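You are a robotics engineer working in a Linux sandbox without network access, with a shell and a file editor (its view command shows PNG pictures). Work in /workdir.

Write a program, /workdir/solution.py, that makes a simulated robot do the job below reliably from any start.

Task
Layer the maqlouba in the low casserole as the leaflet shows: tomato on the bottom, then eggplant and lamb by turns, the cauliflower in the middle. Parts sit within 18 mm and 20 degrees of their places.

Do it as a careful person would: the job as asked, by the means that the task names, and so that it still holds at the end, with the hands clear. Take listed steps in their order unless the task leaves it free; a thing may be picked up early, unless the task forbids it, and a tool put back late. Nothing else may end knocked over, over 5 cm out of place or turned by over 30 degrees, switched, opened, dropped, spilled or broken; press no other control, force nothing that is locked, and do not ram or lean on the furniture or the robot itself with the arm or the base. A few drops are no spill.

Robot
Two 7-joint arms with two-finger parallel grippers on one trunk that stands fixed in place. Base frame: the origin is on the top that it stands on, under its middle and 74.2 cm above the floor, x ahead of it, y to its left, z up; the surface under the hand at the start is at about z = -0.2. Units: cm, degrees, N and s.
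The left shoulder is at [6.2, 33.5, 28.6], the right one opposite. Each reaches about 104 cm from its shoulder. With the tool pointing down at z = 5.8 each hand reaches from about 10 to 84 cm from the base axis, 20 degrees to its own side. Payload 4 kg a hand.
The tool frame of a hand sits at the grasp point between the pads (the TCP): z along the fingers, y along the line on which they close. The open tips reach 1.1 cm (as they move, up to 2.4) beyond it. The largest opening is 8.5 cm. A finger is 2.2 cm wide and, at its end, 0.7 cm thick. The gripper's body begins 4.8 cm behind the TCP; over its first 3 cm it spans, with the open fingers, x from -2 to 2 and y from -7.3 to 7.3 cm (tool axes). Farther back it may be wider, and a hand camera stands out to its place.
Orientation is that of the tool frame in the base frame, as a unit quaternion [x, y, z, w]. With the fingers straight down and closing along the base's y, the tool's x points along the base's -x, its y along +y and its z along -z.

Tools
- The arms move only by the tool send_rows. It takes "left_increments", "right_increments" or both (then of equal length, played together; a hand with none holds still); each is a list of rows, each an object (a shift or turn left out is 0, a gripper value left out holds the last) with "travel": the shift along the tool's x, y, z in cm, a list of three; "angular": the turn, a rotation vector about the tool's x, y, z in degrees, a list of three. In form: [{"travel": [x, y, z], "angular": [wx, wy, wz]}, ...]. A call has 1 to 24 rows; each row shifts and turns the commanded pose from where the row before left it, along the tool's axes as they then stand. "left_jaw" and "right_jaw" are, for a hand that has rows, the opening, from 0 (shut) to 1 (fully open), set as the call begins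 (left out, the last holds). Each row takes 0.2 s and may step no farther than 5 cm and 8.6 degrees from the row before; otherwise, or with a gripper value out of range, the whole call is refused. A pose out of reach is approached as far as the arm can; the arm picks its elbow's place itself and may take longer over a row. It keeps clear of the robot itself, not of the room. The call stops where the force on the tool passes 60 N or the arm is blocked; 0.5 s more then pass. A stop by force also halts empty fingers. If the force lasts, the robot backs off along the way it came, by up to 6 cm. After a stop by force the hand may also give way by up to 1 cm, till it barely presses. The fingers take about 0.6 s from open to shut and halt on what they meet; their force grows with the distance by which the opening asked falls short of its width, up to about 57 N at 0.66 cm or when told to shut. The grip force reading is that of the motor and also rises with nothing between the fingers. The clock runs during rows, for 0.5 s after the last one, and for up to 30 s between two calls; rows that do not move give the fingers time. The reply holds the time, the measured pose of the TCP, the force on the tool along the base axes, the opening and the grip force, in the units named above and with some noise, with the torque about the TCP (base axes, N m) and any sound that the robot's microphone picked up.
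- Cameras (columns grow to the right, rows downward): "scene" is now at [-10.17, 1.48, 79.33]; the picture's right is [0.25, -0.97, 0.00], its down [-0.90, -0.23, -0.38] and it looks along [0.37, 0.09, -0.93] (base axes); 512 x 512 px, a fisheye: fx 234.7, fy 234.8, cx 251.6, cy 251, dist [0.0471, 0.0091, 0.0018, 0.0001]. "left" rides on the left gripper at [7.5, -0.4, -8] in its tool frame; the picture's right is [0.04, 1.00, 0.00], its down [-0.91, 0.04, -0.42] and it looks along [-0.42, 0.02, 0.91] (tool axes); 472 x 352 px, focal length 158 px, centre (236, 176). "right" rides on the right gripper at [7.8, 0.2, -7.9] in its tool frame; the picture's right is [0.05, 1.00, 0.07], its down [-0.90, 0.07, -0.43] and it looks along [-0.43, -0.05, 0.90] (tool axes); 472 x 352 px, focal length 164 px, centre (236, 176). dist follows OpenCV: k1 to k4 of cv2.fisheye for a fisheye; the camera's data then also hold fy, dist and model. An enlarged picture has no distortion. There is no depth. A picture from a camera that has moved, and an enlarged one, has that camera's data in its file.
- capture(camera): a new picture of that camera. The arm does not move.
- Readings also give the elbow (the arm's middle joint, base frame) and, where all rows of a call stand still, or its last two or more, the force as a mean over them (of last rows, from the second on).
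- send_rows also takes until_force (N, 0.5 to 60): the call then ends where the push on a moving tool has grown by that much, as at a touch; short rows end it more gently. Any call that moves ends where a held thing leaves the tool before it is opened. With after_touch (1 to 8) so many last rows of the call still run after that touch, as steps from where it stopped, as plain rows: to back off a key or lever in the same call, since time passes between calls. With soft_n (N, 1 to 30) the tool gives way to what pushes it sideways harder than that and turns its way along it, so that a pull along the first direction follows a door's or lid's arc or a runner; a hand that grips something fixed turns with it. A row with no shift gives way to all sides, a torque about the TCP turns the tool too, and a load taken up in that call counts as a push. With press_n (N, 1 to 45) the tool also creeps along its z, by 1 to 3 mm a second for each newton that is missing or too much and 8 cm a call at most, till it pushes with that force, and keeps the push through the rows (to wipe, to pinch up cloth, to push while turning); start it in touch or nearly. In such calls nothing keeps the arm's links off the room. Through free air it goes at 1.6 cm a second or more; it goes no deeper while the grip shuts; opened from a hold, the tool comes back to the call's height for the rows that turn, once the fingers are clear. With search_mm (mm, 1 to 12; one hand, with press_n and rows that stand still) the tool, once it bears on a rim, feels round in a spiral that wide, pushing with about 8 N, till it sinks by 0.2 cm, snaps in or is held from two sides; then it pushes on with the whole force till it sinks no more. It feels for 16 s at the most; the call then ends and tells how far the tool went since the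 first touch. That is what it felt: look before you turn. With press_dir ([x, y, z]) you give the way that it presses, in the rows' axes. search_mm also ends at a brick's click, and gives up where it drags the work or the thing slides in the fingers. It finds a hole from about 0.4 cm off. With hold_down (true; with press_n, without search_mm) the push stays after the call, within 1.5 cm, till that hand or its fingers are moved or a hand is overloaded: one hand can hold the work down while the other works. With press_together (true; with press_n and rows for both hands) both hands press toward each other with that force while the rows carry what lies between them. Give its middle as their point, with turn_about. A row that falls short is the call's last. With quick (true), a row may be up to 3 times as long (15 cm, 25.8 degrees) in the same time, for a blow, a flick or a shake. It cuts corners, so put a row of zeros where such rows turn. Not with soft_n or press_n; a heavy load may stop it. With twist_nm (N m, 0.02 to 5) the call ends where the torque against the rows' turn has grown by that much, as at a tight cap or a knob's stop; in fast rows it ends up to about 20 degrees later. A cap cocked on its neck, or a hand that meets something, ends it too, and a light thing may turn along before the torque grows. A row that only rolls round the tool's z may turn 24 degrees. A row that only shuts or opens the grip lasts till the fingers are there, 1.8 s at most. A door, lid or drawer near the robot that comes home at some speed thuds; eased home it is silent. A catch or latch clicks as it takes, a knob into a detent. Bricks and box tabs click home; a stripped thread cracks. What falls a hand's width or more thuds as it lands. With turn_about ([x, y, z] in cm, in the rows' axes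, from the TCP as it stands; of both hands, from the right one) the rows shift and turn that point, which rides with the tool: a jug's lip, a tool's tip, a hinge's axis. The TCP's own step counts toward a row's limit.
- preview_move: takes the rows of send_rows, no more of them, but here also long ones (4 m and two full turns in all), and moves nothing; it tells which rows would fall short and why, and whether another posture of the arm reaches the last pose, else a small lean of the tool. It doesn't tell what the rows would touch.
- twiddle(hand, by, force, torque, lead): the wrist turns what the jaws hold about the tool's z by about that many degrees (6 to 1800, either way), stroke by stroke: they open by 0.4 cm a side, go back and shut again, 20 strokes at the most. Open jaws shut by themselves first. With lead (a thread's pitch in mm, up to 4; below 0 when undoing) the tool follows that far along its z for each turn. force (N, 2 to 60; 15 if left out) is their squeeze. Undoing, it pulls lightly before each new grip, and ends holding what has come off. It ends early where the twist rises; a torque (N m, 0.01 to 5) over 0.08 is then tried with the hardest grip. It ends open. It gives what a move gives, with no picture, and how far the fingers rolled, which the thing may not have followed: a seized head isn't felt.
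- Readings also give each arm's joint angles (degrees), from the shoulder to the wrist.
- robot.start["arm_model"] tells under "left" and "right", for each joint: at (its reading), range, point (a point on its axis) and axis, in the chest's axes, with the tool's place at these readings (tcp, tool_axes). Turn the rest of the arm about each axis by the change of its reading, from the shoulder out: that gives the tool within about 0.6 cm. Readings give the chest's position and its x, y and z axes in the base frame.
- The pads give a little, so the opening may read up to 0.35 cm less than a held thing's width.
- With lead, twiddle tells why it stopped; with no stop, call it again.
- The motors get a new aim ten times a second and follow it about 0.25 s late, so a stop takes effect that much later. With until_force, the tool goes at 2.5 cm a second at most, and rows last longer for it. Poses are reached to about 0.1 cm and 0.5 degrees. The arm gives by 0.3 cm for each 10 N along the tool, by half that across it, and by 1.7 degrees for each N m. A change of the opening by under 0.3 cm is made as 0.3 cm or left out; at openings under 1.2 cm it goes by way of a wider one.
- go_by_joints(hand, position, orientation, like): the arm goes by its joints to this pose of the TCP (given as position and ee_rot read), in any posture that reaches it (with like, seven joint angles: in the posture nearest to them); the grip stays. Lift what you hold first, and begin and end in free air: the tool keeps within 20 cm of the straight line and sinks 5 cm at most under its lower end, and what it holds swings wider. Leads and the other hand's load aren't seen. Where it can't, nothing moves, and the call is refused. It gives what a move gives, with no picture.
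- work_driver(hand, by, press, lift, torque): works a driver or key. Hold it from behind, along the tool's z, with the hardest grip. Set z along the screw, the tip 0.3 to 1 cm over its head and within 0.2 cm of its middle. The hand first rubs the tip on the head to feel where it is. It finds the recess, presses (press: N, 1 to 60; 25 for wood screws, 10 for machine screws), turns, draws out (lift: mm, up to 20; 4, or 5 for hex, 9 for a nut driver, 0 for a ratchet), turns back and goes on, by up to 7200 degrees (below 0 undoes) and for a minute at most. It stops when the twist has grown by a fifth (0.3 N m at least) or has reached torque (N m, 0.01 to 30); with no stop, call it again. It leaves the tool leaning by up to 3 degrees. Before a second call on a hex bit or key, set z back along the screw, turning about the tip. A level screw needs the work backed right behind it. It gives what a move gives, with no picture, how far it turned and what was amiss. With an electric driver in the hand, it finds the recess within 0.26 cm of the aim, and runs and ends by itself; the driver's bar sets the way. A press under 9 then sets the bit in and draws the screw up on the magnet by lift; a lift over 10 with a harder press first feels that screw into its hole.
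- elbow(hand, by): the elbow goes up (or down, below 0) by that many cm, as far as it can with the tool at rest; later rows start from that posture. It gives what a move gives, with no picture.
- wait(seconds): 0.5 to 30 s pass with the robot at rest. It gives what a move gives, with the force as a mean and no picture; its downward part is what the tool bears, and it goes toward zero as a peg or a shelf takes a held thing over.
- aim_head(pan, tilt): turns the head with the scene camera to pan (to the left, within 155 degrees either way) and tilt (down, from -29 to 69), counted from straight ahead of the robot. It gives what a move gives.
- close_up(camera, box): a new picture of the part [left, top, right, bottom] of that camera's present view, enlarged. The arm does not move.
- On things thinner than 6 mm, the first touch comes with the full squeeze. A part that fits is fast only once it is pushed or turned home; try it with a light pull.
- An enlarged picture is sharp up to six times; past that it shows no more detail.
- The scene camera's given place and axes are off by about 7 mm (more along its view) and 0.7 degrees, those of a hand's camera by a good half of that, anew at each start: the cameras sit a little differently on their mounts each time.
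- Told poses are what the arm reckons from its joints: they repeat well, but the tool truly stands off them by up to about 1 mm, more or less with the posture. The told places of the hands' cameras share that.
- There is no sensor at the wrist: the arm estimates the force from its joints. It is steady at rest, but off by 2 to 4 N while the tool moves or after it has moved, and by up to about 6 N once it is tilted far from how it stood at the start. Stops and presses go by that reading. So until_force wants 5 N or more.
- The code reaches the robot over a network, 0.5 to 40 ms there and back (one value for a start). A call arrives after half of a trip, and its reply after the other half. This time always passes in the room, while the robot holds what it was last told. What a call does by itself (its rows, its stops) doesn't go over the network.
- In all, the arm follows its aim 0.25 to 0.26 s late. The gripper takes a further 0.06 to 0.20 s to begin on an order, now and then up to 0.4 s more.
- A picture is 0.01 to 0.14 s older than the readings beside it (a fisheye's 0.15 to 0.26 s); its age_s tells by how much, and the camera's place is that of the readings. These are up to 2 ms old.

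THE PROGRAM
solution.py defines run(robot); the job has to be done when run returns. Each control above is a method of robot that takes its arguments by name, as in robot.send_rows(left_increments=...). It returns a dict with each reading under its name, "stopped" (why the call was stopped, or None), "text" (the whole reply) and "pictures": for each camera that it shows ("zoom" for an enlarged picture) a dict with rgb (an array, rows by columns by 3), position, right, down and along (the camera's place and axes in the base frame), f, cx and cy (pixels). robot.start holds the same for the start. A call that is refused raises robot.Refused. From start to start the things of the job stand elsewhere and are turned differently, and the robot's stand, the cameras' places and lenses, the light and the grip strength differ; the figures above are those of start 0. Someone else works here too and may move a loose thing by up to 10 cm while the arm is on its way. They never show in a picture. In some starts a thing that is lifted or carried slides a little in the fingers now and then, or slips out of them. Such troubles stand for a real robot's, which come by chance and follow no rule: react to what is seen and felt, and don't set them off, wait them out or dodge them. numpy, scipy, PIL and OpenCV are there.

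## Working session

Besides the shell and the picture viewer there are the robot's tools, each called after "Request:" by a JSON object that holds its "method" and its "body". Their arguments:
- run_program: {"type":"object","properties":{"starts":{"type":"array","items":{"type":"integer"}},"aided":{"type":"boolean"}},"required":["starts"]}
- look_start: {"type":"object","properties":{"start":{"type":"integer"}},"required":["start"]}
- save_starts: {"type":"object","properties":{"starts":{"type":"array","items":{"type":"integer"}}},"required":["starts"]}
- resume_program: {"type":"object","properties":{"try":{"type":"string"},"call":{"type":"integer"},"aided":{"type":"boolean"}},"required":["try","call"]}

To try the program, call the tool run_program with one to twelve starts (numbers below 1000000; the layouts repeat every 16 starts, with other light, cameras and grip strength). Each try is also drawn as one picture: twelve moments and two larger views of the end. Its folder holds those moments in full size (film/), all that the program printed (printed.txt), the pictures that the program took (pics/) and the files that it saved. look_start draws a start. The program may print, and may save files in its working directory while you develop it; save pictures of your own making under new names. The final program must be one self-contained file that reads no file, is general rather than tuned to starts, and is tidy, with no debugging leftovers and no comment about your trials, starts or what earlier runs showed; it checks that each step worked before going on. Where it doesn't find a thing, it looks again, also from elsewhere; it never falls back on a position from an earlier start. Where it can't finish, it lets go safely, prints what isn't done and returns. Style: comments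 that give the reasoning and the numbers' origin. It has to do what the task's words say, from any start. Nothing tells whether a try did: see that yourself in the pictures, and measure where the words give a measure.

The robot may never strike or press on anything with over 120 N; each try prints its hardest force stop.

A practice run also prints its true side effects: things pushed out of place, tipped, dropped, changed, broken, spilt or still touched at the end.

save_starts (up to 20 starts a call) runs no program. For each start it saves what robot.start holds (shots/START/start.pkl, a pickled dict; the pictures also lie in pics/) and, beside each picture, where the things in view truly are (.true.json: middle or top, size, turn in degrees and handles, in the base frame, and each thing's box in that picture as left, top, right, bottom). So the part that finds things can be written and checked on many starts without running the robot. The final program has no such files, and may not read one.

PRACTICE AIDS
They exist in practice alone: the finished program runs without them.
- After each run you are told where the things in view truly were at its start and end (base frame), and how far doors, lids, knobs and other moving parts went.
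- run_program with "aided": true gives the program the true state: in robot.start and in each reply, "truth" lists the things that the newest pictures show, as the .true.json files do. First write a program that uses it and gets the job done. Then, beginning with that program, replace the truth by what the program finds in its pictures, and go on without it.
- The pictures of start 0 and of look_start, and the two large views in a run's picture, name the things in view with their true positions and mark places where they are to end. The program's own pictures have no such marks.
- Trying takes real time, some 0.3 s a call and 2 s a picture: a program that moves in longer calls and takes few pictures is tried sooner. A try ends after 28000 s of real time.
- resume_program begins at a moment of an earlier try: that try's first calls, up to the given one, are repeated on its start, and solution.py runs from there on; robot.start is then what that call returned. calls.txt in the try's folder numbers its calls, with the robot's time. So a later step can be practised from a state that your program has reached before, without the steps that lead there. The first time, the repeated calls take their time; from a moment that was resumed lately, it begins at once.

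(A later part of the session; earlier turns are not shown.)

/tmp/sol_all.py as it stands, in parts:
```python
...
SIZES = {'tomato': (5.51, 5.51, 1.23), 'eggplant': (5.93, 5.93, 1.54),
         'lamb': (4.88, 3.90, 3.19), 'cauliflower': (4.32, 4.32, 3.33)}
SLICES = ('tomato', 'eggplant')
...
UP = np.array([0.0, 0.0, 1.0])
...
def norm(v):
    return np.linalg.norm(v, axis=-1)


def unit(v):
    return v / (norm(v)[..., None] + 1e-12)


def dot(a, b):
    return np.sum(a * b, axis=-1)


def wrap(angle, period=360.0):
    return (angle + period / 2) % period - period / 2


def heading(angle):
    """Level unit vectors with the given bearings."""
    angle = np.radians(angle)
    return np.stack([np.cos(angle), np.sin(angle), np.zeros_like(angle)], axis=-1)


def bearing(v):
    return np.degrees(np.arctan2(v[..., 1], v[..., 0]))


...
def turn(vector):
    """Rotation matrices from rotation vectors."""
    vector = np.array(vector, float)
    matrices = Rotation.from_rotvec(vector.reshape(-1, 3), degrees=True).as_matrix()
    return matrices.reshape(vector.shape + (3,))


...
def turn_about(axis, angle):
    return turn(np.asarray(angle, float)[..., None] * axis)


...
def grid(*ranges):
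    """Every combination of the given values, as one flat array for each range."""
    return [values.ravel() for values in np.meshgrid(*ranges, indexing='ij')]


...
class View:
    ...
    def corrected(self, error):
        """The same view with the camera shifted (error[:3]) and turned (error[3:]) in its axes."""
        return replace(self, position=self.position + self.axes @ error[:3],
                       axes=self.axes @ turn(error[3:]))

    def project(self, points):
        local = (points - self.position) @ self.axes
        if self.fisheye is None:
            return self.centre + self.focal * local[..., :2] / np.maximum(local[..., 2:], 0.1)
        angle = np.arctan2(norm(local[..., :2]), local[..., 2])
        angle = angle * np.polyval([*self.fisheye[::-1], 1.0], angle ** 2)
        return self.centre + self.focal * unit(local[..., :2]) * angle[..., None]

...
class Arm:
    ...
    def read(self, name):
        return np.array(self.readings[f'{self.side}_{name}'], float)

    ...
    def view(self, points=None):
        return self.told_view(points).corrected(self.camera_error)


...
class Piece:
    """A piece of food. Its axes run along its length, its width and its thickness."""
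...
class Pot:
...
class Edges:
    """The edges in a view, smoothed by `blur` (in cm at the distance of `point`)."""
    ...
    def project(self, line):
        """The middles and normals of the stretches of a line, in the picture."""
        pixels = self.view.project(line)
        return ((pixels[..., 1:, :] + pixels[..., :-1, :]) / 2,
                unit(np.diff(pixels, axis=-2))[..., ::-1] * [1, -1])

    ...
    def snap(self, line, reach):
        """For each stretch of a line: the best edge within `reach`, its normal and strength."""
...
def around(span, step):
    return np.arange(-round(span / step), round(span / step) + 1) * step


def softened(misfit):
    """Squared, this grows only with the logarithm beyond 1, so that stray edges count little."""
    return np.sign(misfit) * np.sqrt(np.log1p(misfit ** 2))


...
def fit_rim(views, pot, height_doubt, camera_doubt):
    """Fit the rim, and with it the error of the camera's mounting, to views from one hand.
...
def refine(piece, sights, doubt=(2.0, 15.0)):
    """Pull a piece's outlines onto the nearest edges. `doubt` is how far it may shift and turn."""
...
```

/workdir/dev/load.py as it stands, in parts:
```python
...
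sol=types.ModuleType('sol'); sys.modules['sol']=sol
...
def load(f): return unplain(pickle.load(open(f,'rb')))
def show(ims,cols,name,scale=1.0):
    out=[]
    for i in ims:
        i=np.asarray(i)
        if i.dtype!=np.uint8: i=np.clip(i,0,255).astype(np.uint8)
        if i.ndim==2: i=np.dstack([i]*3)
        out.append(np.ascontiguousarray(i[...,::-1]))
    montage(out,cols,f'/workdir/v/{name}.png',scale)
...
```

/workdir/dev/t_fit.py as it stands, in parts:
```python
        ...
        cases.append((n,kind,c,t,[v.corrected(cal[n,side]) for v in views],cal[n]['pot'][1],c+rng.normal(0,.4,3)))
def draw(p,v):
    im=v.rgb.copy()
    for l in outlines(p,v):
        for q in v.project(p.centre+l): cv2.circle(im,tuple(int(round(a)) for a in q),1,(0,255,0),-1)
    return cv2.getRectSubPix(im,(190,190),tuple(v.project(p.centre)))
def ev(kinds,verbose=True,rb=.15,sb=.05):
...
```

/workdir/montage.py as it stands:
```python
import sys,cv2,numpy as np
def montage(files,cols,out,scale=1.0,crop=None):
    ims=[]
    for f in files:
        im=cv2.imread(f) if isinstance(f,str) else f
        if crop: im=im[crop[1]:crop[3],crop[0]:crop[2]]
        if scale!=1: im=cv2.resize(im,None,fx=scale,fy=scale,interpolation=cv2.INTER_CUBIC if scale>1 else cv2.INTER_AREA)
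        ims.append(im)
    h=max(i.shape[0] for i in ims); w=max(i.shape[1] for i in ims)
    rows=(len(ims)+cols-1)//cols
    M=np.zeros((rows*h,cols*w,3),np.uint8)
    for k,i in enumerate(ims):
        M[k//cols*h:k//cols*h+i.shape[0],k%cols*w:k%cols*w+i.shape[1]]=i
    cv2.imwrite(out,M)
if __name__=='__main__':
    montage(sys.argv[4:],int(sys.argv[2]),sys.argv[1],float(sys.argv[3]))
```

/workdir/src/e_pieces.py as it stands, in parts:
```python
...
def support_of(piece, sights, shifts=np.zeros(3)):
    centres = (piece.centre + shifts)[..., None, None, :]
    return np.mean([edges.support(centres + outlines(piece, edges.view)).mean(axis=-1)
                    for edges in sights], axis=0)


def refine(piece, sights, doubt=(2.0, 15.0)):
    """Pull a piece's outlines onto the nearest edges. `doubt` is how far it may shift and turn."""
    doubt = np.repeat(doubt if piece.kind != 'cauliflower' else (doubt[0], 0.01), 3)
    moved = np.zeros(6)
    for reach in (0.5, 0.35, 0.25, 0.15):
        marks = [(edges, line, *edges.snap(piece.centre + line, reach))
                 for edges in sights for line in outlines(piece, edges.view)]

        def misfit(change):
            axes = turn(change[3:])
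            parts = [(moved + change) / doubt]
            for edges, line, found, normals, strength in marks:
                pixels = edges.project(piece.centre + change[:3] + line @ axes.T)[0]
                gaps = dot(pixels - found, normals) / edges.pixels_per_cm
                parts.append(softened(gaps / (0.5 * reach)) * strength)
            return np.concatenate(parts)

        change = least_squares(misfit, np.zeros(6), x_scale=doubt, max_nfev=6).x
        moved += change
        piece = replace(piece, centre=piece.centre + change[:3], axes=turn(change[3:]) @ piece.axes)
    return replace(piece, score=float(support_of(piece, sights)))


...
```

View /workdir/v/bad.png

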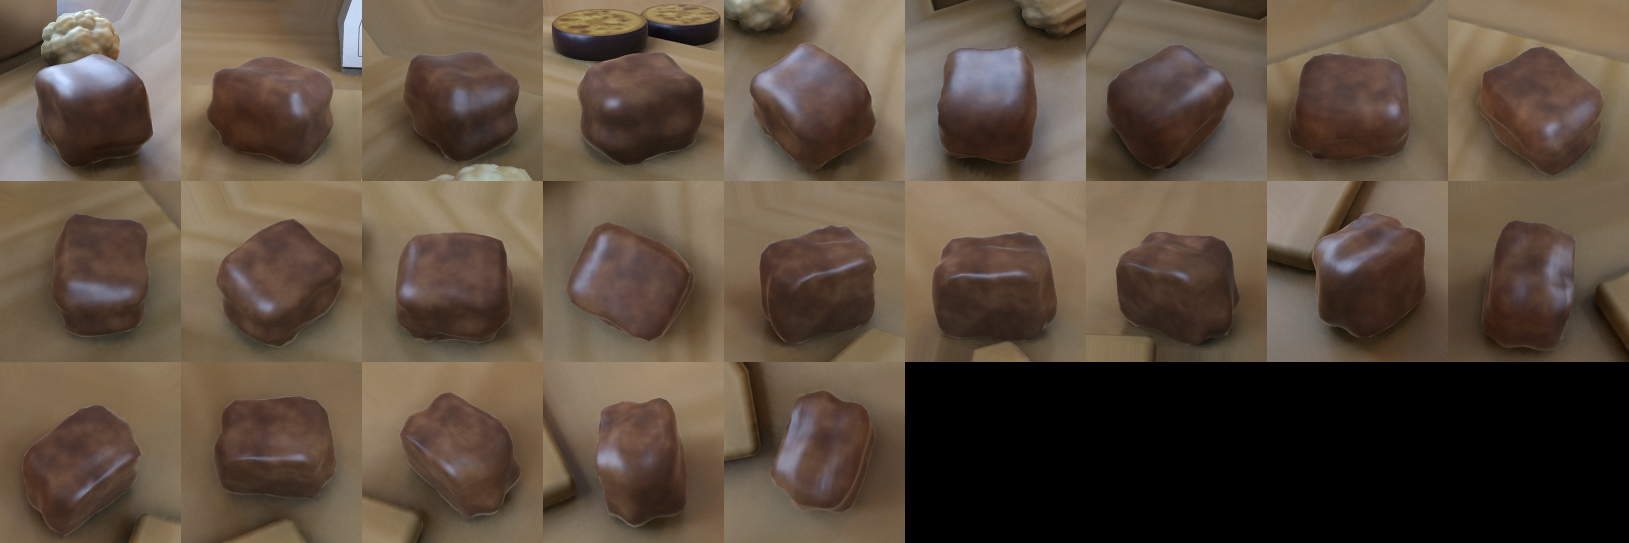

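View /workdir/v/above.png

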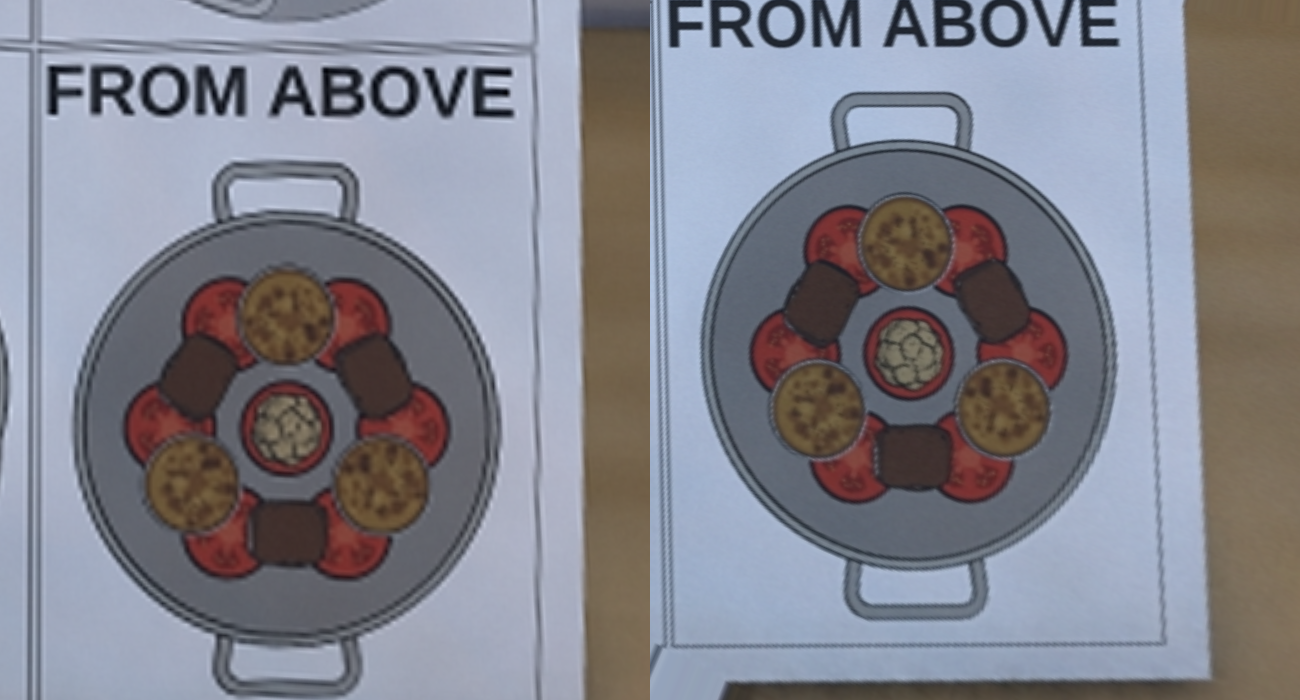

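```bash
cd /workdir && cat > dev/t_shape.py <<'E'
import sys,time; sys.path.insert(0,'dev')
from load import *
from t_fit import *
a,u=grid(np.arange(0,360,30),np.radians(np.arange(-75,91,30)))
ball=heading(a)*np.cos(u)[:,None]+UP*np.sin(u)[:,None]
S=np.array(SIZES['lamb'])
def cloud(q): return (q[:-1].reshape(-1,1,3)+q[-1]*ball).reshape(-1,3)
sg=np.column_stack(grid((-1,1),(-1,1),(-1,1)))
q=np.r_[(sg*(S*.47-.7)).ravel(),.7]
L=[(c,turn_about(UP,t['yaw']),v,s,Edges(v,c,.05),.5,0) for n,kind,c,t,vs,s,g in cases if kind=='lamb' and t['tilt']<5 for v in vs][::2]
D=load('runs/014_start5/orbit.pkl')
pot,err=fit_rim([v for v,_ in D['left_pot']],Pot(np.array([34.6,-5,8.1]),1,0),.02,.4); print(pot,err)
side=[]
for _,kind,c,aim,vs in D['close']:
    t=min(D['truth'],key=lambda t:norm(np.array(t['centre'])-c)); vs=[v.corrected(err) for v in vs]; print(t)
    if t['tilt']<5: L+=[(c,turn_about(UP,t['yaw']),v,1.,Edges(v,c,.05),1,0) for v in vs]
    else: side=(c,t,vs)
def run(q,L,reaches):
  off=np.zeros((len(L),3)); d=np.zeros(6); nq=len(q)
  for reach in reaches:
    M=[]
    for i,(c,R,v,s,e,wt,fl) in enumerate(L):
        P=cloud(q)*s@(turn(d[3:]*fl)@R).T; cc=c+off[i]+d[:3]*fl; px=e.view.project(cc+P).astype(np.float32)
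        h=cv2.convexHull(px,returnPoints=False).ravel(); h=np.append(h,h[0]); al=np.cumsum([0,*norm(np.diff(px[h],axis=0))])
        W=np.column_stack([np.interp(np.linspace(0,al[-1],49),al,col) for col in np.eye(len(h))])
        M.append((i,h,W,*e.snap(cc+W@P[h],reach)))
    def one(m,C,o,d):
        i,h,W,f,nn,w=m; c,R,v,s,e,wt,fl=L[i]
        p=e.project(c+o+d[:3]*fl+W@C[h]*s@((turn(d[3:])@R) if fl else R).T)[0]
        return softened(dot(p-f,nn)/e.pixels_per_cm/(.5*reach))*w*wt
    def res(x):
        C=cloud(x[:nq]); return np.concatenate([one(m,C,off[m[0]],x[nq:]) for m in M]+[x[nq:]/[.1,.1,.1,9,9,9],(x[:nq]-q)])
    r=least_squares(res,np.r_[q,d],max_nfev=4); q=r.x[:nq]; d=r.x[nq:]; C=cloud(q)
    for m in M: off[m[0]]=least_squares(lambda o:np.r_[one(m,C,o,d),o/.1],off[m[0]],max_nfev=3).x
  print(r.cost,np.mean([m[-1].mean() for m in M]),d,C.min(0),C.max(0))
  return q,off,d
q,off,d=run(q,L,(.6,.5,.4,.3,.3,.2,.2,.15))
sol.surface=lambda k: cloud(q)/S
c,t,vs=side; E=[Edges(v,c,.05) for v in vs]; fits=[]
for yaw in(0,180):
  for tip in(80,-80):
    p=refine(Piece('lamb',S,c,turn_about(UP,t['yaw']+yaw)@turn([tip,0,0])),E); fits.append(p); print(yaw,tip,p.score,p.centre-c,p.tilt,bearing(p.axes[:,0]))
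p=max(fits[:2],key=lambda p:p.score)
L+=[(c,p.axes,v,1.,e,1,1) for v,e in zip(vs,E)]
q8,off,d=run(q,L,(.3,.3,.2,.2,.15,.15)); print(q8[:-1].reshape(-1,3),q8[-1])
rng=np.random.default_rng(1)
B=q8[:-1].reshape(-1,3); k=q8[-1]-.5
q=np.r_[np.vstack([B+k*unit(sg*[1,1,.1]),B+k*unit(sg*[.2,.2,1])]).ravel(),.5]
q,off,d=run(q,L,(.3,.3,.3,.2,.2,.2,.15,.15,.15)); print(q[:-1].reshape(-1,3),q[-1])
pickle.dump((q8,q),open('dev/lamb.pkl','wb'))
show([cv2.resize(draw(Piece('lamb',S*s,c+off[i]+d[:3]*fl,turn(d[3:]*fl)@R),v,260),(190,190)) for i,(c,R,v,s,e,wt,fl) in enumerate(L)][-24:],8,'bad')
E
sed -i 's/def draw(p,v):/def draw(p,v,w=190):/; s/getRectSubPix(im,(190,190)/getRectSubPix(im,(w,w)/' dev/t_fit.py; python3 dev/t_shape.py
```

```text
Pot(rim=array([34.63, -4.89,  8.1 ]), scale=np.float64(1.0039300488902954), far_handle=np.float64(-4.0)) [ 0.21  0.46 -0.15 -0.21 -0.    0.38]
{'name': 'lamb chunk', 'centre': [44.4, 17.9, 2.4], 'size': [4.9, 3.9, 3.2], 'yaw': 58.0, 'tilt': 0, 'foot_top_z': [0.8, 4.0]}
{'name': 'lamb chunk', 'centre': [51.5, 31.5, 1.4], 'size': [4.9, 3.9, 3.2], 'yaw': -34.0, 'tilt': 80, 'foot_top_z': [-0.9, 3.7]}
107.18411372278274 0.7542082780626647 [0. 0. 0. 0. 0. 0.] [-2.37 -1.83 -1.83] [2.24 1.92 1.64]
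0 80 0.2873282952684526 [-0.18 -0.03 -0.09] 95.47283309407042 -32.12840012946775
0 -80 0.3631195465792771 [-0.02  0.12  0.07] 81.65504267924244 -34.51954641030791
180 80 0.3420296544310828 [-0.06  0.21 -0.14] 74.65754208545194 149.26174937560276
180 -80 0.3118595687429433 [-0.29 -0.04  0.01] 99.35315045080837 145.36155113602547
155.8973188851567 0.7445476372024504 [-0.03  0.1   0.07  1.8  -0.72 -0.7 ] [-2.37 -1.86 -1.79] [2.22 1.94 1.62]
[[-1.37 -0.84 -0.88]
 [-1.35 -0.87  0.52]
 [-1.53  0.78 -0.94]
 [-1.26  1.05  0.65]
 [ 1.12 -1.01 -0.76]
 [ 1.18 -1.    0.55]
 [ 1.37  1.09 -0.8 ]
 [ 1.15  0.94  0.77]] 0.8773205611616256
117.20821945346351 0.7580394676005283 [-0.04  0.1   0.05  0.95  0.22  0.21] [-2.4  -1.79 -1.69] [2.41 1.89 1.59]
[[-1.78 -0.62 -0.75]
 [-1.51 -1.04  0.66]
 [-1.7   0.95 -1.06]
 [-1.54  1.26  0.53]
 [ 1.57 -0.97 -0.2 ]
 [ 1.32 -1.17  0.67]
 [ 1.8   0.94 -0.43]
 [ 1.26  1.04  0.71]
 [-1.32 -1.08 -1.07]
 [-1.59 -1.02  0.66]
 [-1.76  0.71 -1.02]
 [-1.17  1.15  0.98]
 [ 1.19 -1.15 -1.02]
 [ 0.78 -1.15  0.83]
 [ 1.29  1.28 -1.01]
 [ 1.3   1.07  0.97]] 0.639241910625144
```

View /workdir/v/bad.png

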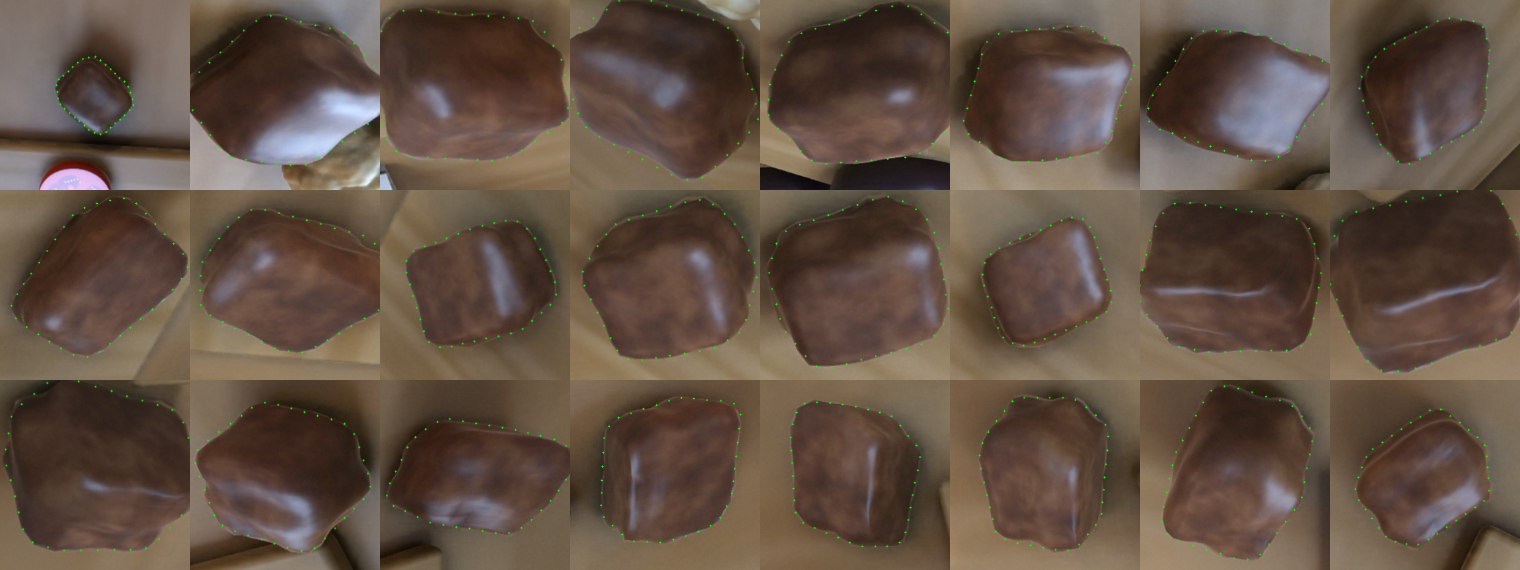

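```bash
cd /workdir && cat > dev/t_lamb.py <<'E'
import sys,time; sys.path.insert(0,'dev')
from load import *
from t_fit import *
a,u=grid(np.arange(0,360,30),np.radians(np.arange(-75,91,30)))
ball=heading(a)*np.cos(u)[:,None]+UP*np.sin(u)[:,None]
S=np.array(SIZES['lamb'])
def cloud(q): return (q[:-1].reshape(-1,1,3)+q[-1]*ball).reshape(-1,3)
q=pickle.load(open('dev/lamb.pkl','rb'))[int(sys.argv[1])]
C=cloud(q)/S; sol.surface=lambda k:C
D=load('runs/014_start5/orbit.pkl'); err=np.array([ 0.21,0.46,-0.15,-0.21,0,0.38])
cs=[c for c in cases if c[1]=='lamb']
for _,kind,c,aim,vs in D['close'][1:]:
    t=min(D['truth'],key=lambda t:norm(np.array(t['centre'])-c)); vs=[v.corrected(err) for v in vs][3:]
    vs=[replace(v,rgb=cv2.pyrDown(v.rgb),focal=v.focal/2,centre=v.centre/2) for v in vs]
    for i in range(len(vs)): cs.append(('o',kind,c,t,[vs[i],vs[i-2]],1.,c+rng.normal(0,.4,3)))
shifts=np.column_stack(grid(around(1.2, 0.3), around(1.2, 0.3), around(1.8, 0.6)))
for n,kind,c,t,vs,s,g in cs:
    rough=[Edges(v,c,.15) for v in vs]; sharp=[Edges(v,c,.05) for v in vs]; out=[]; co=[]
    for tip in ((0,0,0),(180,0,0),(-80,0,0),(90,0,0),(0,90,0),(0,-90,0)):
        st=[]
        for yaw in range(0,360,20):
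            p=Piece('lamb',S*s,g,turn_about(UP,yaw)@turn(tip)); su=support_of(p,rough,shifts); st.append((su.max(),replace(p,centre=g+shifts[su.argmax()])))
        st.sort(key=lambda x:-x[0]); co.append(st[0][0])
        out.append(max([refine(p,sharp,(2,2,2,2,2,15)) for _,p in st[:3]],key=lambda p:p.score))
    k=0 if t['tilt']<20 else 2; p=out[k]
    print(n,t['tilt'],np.array([p.score for p in out]),np.array(co),'%.2f'%(p.score-max(o.score for o in out if o is not p)),p.centre-c,round(p.tilt),round(wrap(bearing(p.axes[:,0])-t['yaw'])))
E
python3 - <<'E'
s=open('src/e_pieces.py').read()
s=s.replace("doubt=(2.0, 15.0)","doubt=(2, 2, 2, 15, 15, 15)").replace("    doubt = np.repeat(doubt if piece.kind != 'cauliflower' else (doubt[0], 0.01), 3)\n","    doubt = np.array(doubt) * np.repeat((1, 0.01 if piece.kind == 'cauliflower' else 1), 3)\n")
open('src/e_pieces.py','w').write(s)
E
python3 dev/t_lamb.py 1
```

```text
10 0 [0.58 0.37 0.32 0.36 0.36 0.41] [0.54 0.45 0.37 0.41 0.37 0.39] 0.17 [-0.03  0.01 -0.07] 2 0
10 0 [0.56 0.39 0.35 0.44 0.35 0.39] [0.5  0.37 0.4  0.38 0.35 0.4 ] 0.12 [ 0.04  0.03 -0.06] 1 0
10 0 [0.52 0.41 0.43 0.42 0.38 0.36] [0.47 0.43 0.38 0.4  0.35 0.37] 0.09 [ 0.05  0.02 -0.03] 1 1
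9 0 [0.54 0.48 0.42 0.38 0.42 0.41] [0.46 0.57 0.45 0.42 0.39 0.43] 0.06 [-0.04 -0.   -0.26] 1 0
9 0 [0.48 0.36 0.33 0.35 0.35 0.35] [0.4  0.39 0.36 0.34 0.36 0.37] 0.12 [ 0.07 -0.08 -0.02] 1 0
9 0 [0.5  0.42 0.34 0.34 0.43 0.47] [0.43 0.43 0.37 0.35 0.41 0.39] 0.04 [-0.03 -0.07 -0.04] 2 -1
17 0 [0.5  0.39 0.37 0.38 0.31 0.33] [0.61 0.47 0.54 0.49 0.4  0.4 ] 0.12 [ 0.07 -0.04 -0.21] 0 -1
17 0 [0.6  0.46 0.44 0.4  0.44 0.38] [0.51 0.46 0.43 0.42 0.42 0.42] 0.14 [ 0.12 -0.14 -0.09] 0 0
17 0 [0.52 0.38 0.35 0.41 0.37 0.34] [0.45 0.42 0.41 0.35 0.36 0.38] 0.11 [ 0.09 -0.12 -0.11] 1 0
20 0 [0.56 0.39 0.35 0.4  0.39 0.39] [0.48 0.38 0.37 0.37 0.34 0.38] 0.16 [ 0.11  0.02 -0.01] 1 0
20 0 [0.48 0.43 0.36 0.37 0.34 0.42] [0.42 0.42 0.37 0.38 0.35 0.37] 0.06 [ 0.03  0.08 -0.03] 0 0
20 0 [0.56 0.37 0.42 0.3  0.33 0.3 ] [0.39 0.36 0.38 0.36 0.35 0.35] 0.15 [ 0.18  0.08 -0.08] 0 0
29 0 [0.42 0.35 0.33 0.35 0.33 0.33] [0.41 0.4  0.37 0.33 0.35 0.34] 0.07 [-0.05  0.02 -0.11] 1 -1
29 0 [0.53 0.39 0.4  0.4  0.36 0.39] [0.46 0.44 0.42 0.41 0.36 0.39] 0.13 [ 0.01 -0.01 -0.05] 1 1
29 0 [0.57 0.5  0.38 0.37 0.4  0.37] [0.43 0.5  0.4  0.41 0.46 0.39] 0.06 [ 0.01  0.04 -0.35] 1 2
30 0 [0.51 0.45 0.42 0.38 0.43 0.37] [0.51 0.49 0.49 0.43 0.35 0.37] 0.06 [ 0.21  0.07 -0.12] 2 179
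30 0 [0.52 0.42 0.42 0.38 0.37 0.37] [0.53 0.44 0.42 0.38 0.4  0.43] 0.10 [ 0.03  0.   -0.08] 0 -2
30 0 [0.48 0.45 0.39 0.38 0.41 0.45] [0.48 0.4  0.39 0.4  0.4  0.44] 0.03 [ 0.1  -0.03 -0.04] 1 0
53 0 [0.49 0.42 0.43 0.43 0.43 0.42] [0.53 0.43 0.43 0.47 0.4  0.42] 0.06 [ 0.13  0.02 -0.02] 1 1
53 80 [0.33 0.34 0.55 0.38 0.32 0.34] [0.33 0.33 0.36 0.32 0.31 0.28] 0.17 [0.08 0.01 0.09] 81 -1
53 0 [0.55 0.42 0.38 0.44 0.42 0.39] [0.42 0.41 0.36 0.37 0.38 0.38] 0.11 [ 0.02  0.04 -0.06] 1 -1
58 0 [0.66 0.45 0.38 0.44 0.44 0.46] [0.58 0.46 0.43 0.4  0.39 0.45] 0.20 [-0.05 -0.   -0.04] 1 1
58 0 [0.61 0.41 0.37 0.39 0.39 0.42] [0.42 0.41 0.37 0.39 0.36 0.38] 0.18 [-0.01  0.04 -0.05] 1 1
58 0 [0.54 0.38 0.4  0.4  0.32 0.37] [0.38 0.36 0.36 0.35 0.34 0.33] 0.14 [-0.02 -0.04 -0.02] 1 0
o 80 [0.24 0.27 0.48 0.3  0.33 0.37] [0.31 0.33 0.4  0.38 0.37 0.38] 0.12 [-0.02  0.1   0.08] 81 2
o 80 [0.35 0.36 0.52 0.38 0.37 0.37] [0.31 0.35 0.45 0.37 0.33 0.35] 0.14 [-0.07  0.07  0.12] 81 -1
o 80 [0.25 0.27 0.52 0.33 0.3  0.28] [0.31 0.31 0.4  0.36 0.34 0.38] 0.19 [-0.02  0.11  0.12] 80 1
o 80 [0.37 0.35 0.59 0.4  0.32 0.29] [0.34 0.33 0.43 0.44 0.29 0.31] 0.19 [-0.05  0.06  0.1 ] 80 -1
o 80 [0.3  0.31 0.58 0.39 0.3  0.34] [0.31 0.35 0.41 0.37 0.33 0.34] 0.19 [-0.02  0.11  0.11] 80 0
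o 80 [0.36 0.34 0.63 0.35 0.27 0.31] [0.39 0.36 0.5  0.35 0.29 0.32] 0.26 [-0.03  0.12  0.03] 81 2
o 80 [0.33 0.32 0.51 0.4  0.29 0.38] [0.38 0.3  0.43 0.35 0.3  0.34] 0.12 [-0.04  0.15  0.03] 82 0
```

```bash
cd /workdir && cat > dev/t_tune.py <<'E'
import sys,time; sys.path.insert(0,'dev')
from load import *
from t_fit import *
def trial(kind,label,sb=.05):
    R=[]
    for n,k,c,t,vs,s,g in cases:
        if k==kind and t['tilt']<3:
            key=(id(vs),sb)
            if key not in EC: EC[key]=[Edges(v,c,sb) for v in vs]
            p=refine(Piece(k,np.array(SIZES[k])*s,c),EC[key]); R.append([*(p.centre-c),p.tilt,p.score])
            if len(R)>=24: break
    R=np.array(R); print(kind,label,np.median(R,0)[2:],R.std(0)[:3],R[:,3].max().round(1),R[:,4].min().round(2))
EC={}
src=open('src/e_pieces.py').read()
for kind in SLICES:
  for r in(.46,.47,.48,.49):
    exec(src.replace('0.485',str(r)),sol.__dict__); refine=sol.refine; trial(kind,r)
for FS,FZ,FT in((.47,.58,.48),(.47,.62,.52),(.47,.55,.52),(.47,.5,.5),(.48,.55,.52),(.46,.55,.52)):
    sol.FS,sol.FZ,sol.FT=FS,FZ,FT
    for sb in(.05,.15): trial('cauliflower',(FS,FZ,FT,sb),sb)
E
python3 dev/t_tune.py
```

```text
tomato 0.46 [0.2  2.28 0.64] [0.08 0.07 0.06] 7.6 0.51
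tomato 0.47 [0.13 2.88 0.64] [0.08 0.06 0.05] 6.9 0.57
tomato 0.48 [0.04 5.13 0.68] [0.08 0.05 0.06] 9.3 0.6
tomato 0.49 [-0.04  5.14  0.7 ] [0.08 0.05 0.08] 9.6 0.59
eggplant 0.46 [0.21 6.81 0.62] [0.07 0.06 0.1 ] 10.0 0.52
eggplant 0.47 [0.09 4.12 0.65] [0.06 0.05 0.1 ] 7.2 0.56
eggplant 0.48 [-0.02  1.47  0.72] [0.05 0.04 0.1 ] 2.9 0.55
eggplant 0.49 [-0.06  1.01  0.64] [0.06 0.04 0.1 ] 4.2 0.51
cauliflower (0.47, 0.58, 0.48, 0.05) [0.16 0.   0.26] [0.07 0.06 0.1 ] 0.0 0.25
cauliflower (0.47, 0.58, 0.48, 0.15) [0.12 0.   0.41] [0.07 0.06 0.12] 0.0 0.4
cauliflower (0.47, 0.62, 0.52, 0.05) [0.11 0.   0.27] [0.07 0.06 0.11] 0.0 0.23
cauliflower (0.47, 0.62, 0.52, 0.15) [0.06 0.   0.43] [0.07 0.06 0.12] 0.0 0.41
cauliflower (0.47, 0.55, 0.52, 0.05) [-0.02  0.    0.27] [0.08 0.08 0.08] 0.0 0.25
cauliflower (0.47, 0.55, 0.52, 0.15) [-0.07  0.    0.41] [0.07 0.08 0.11] 0.0 0.4
cauliflower (0.47, 0.5, 0.5, 0.05) [-0.06  0.    0.27] [0.08 0.09 0.08] 0.0 0.23
cauliflower (0.47, 0.5, 0.5, 0.15) [-0.11  0.    0.4 ] [0.07 0.08 0.12] 0.0 0.38
cauliflower (0.48, 0.55, 0.52, 0.05) [-0.1   0.    0.27] [0.08 0.08 0.08] 0.0 0.26
cauliflower (0.48, 0.55, 0.52, 0.15) [-0.15  0.    0.46] [0.07 0.07 0.1 ] 0.0 0.43
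cauliflower (0.46, 0.55, 0.52, 0.05) [0.1  0.   0.23] [0.08 0.06 0.14] 0.0 0.21
cauliflower (0.46, 0.55, 0.52, 0.15) [0.01 0.   0.36] [0.08 0.05 0.12] 0.0 0.35
```

```bash
cd /workdir && python3 - <<'E'
s=open('dev/t_tune.py').read(); s=s[:s.index('for kind in SLICES')]
s+='''
for kind,opts in (('tomato',[(.495,.5,.495),(.5,.5,.5),(.495,.5,.46),(.49,.49,.45),(.485,.49,.47),(.485,.485,.44),(.48,.49,.48),(.475,.49,.475)]),('eggplant',[(.482,.5,.482),(.482,.495,.47),(.482,.5,.495)])):
  for a,b,c_ in opts:
    exec(src.replace('((-0.5, 0.485), (0, 0.5), (0.5, 0.485))',f'((-.5,{c_}),(0,{b}),(.5,{a}))').replace('UP / 2, 0.485',f'UP/2,{a}'),sol.__dict__); refine=sol.refine; trial(kind,(a,b,c_))
'''
exec(s)
E
```

```text
tomato (0.495, 0.5, 0.495) [-0.06  5.13  0.66] [0.09 0.05 0.09] 7.6 0.51
tomato (0.5, 0.5, 0.5) [-0.15  4.3   0.64] [0.09 0.05 0.1 ] 6.5 0.45
tomato (0.495, 0.5, 0.46) [-0.17  1.77  0.73] [0.09 0.05 0.07] 5.0 0.65
tomato (0.49, 0.49, 0.45) [-0.12  3.27  0.71] [0.09 0.04 0.06] 8.3 0.64
tomato (0.485, 0.49, 0.47) [-0.04  5.12  0.71] [0.08 0.05 0.06] 9.3 0.6
tomato (0.485, 0.485, 0.44) [-0.05  5.39  0.68] [0.08 0.05 0.06] 10.1 0.59
tomato (0.48, 0.49, 0.48) [0.03 5.67 0.68] [0.08 0.05 0.06] 9.5 0.56
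tomato (0.475, 0.49, 0.475) [0.08 4.71 0.64] [0.08 0.06 0.06] 11.1 0.55
eggplant (0.482, 0.5, 0.482) [-0.03  0.92  0.71] [0.06 0.04 0.1 ] 2.4 0.52
eggplant (0.482, 0.495, 0.47) [-0.04  1.07  0.76] [0.06 0.04 0.1 ] 2.6 0.54
eggplant (0.482, 0.5, 0.495) [-0.03  1.21  0.69] [0.06 0.04 0.09] 4.9 0.53
```

```bash
cd /workdir && python3 - <<'E'
s=open('dev/t_tune.py').read(); s=s[:s.index('for kind in SLICES')]
s+='''
for kind,opts in (('tomato',[(.495,.5,.46,.4,0),(.493,.5,.47,.4,0),(.49,.5,.47,.35,0),(.495,.5,.475,.35,0),(.495,.5,.46,.4,-.1),(.492,.505,.47,.45,0)]),):
  for a,b,c_,h,m in opts:
    exec(src.replace('((-0.5, 0.485), (0, 0.5), (0.5, 0.485))',f'((-.5,{c_}),({m},{b}),({h},{a}))').replace('UP / 2, 0.485',f'UP*{h},{a}'),sol.__dict__); refine=sol.refine; trial(kind,(a,b,c_,h,m))
'''
exec(s)
E
```

```text
tomato (0.495, 0.5, 0.46, 0.4, 0) [-0.07  1.91  0.74] [0.09 0.05 0.06] 5.9 0.65
tomato (0.493, 0.5, 0.47, 0.4, 0) [-0.04  2.11  0.74] [0.09 0.04 0.06] 5.7 0.65
tomato (0.49, 0.5, 0.47, 0.35, 0) [0.06 2.46 0.72] [0.09 0.04 0.06] 8.1 0.62
tomato (0.495, 0.5, 0.475, 0.35, 0) [-0.01  2.15  0.75] [0.09 0.04 0.06] 5.6 0.66
tomato (0.495, 0.5, 0.46, 0.4, -0.1) [-0.06  1.71  0.73] [0.09 0.04 0.06] 5.4 0.65
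tomato (0.492, 0.505, 0.47, 0.45, 0) [-0.07  2.12  0.72] [0.09 0.04 0.06] 6.1 0.65
```

```bash
cd /workdir && ls src dev && wc -l src/* && python3 -c "
import pickle,numpy as np
q=pickle.load(open('dev/lamb.pkl','rb'))[1]; print(np.round(q[:-1].reshape(-1,3),2).tolist(),q[-1])" && ls runs/007_start0/pics | head -40
```

```text
dev:
base.py
cal.pkl
col.npy
col.py
collect1.py
collect2.py
collect3.py
hand.py
lamb.npy
lamb.pkl
layouts.json
layouts.py
leaf.py
load.py
prep.py
spot1.py
t_cal.py
t_fit.py
t_lamb.py
t_ov.py
t_pot.py
t_shape.py
t_tune.py

src:
a_head.py
b_arm.py
c_world.py
d_see.py
e_pieces.py
  164 src/a_head.py
  148 src/b_arm.py
  256 src/c_world.py
  154 src/d_see.py
   79 src/e_pieces.py
  801 total
[[-1.78, -0.62, -0.75], [-1.51, -1.04, 0.66], [-1.7, 0.95, -1.06], [-1.54, 1.26, 0.53], [1.57, -0.97, -0.2], [1.32, -1.17, 0.67], [1.8, 0.94, -0.43], [1.26, 1.04, 0.71], [-1.32, -1.08, -1.07], [-1.59, -1.02, 0.66], [-1.76, 0.71, -1.02], [-1.17, 1.15, 0.98], [1.19, -1.15, -1.02], [0.78, -1.15, 0.83], [1.29, 1.28, -1.01], [1.3, 1.07, 0.97]] 0.639241910625144
000_left.json
000_left.png
000_right.json
000_right.png
000_scene.json
000_scene.png
004_right.json
004_right.png
017_right.json
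017_right.png
021_right.json
021_right.png
022_zoom.json
022_zoom.png
025_right.json
025_right.png
034_right.json
034_right.png
039_right.json
039_right.png
040_zoom.json
040_zoom.png
044_left.json
044_left.png
053_left.json
053_left.png
058_left.json
058_left.png
059_zoom.json
059_zoom.png
061_left.json
061_left.png
073_left.json
073_left.png
078_left.json
078_left.png
079_zoom.json
079_zoom.png
082_left.json
082_left.png
```

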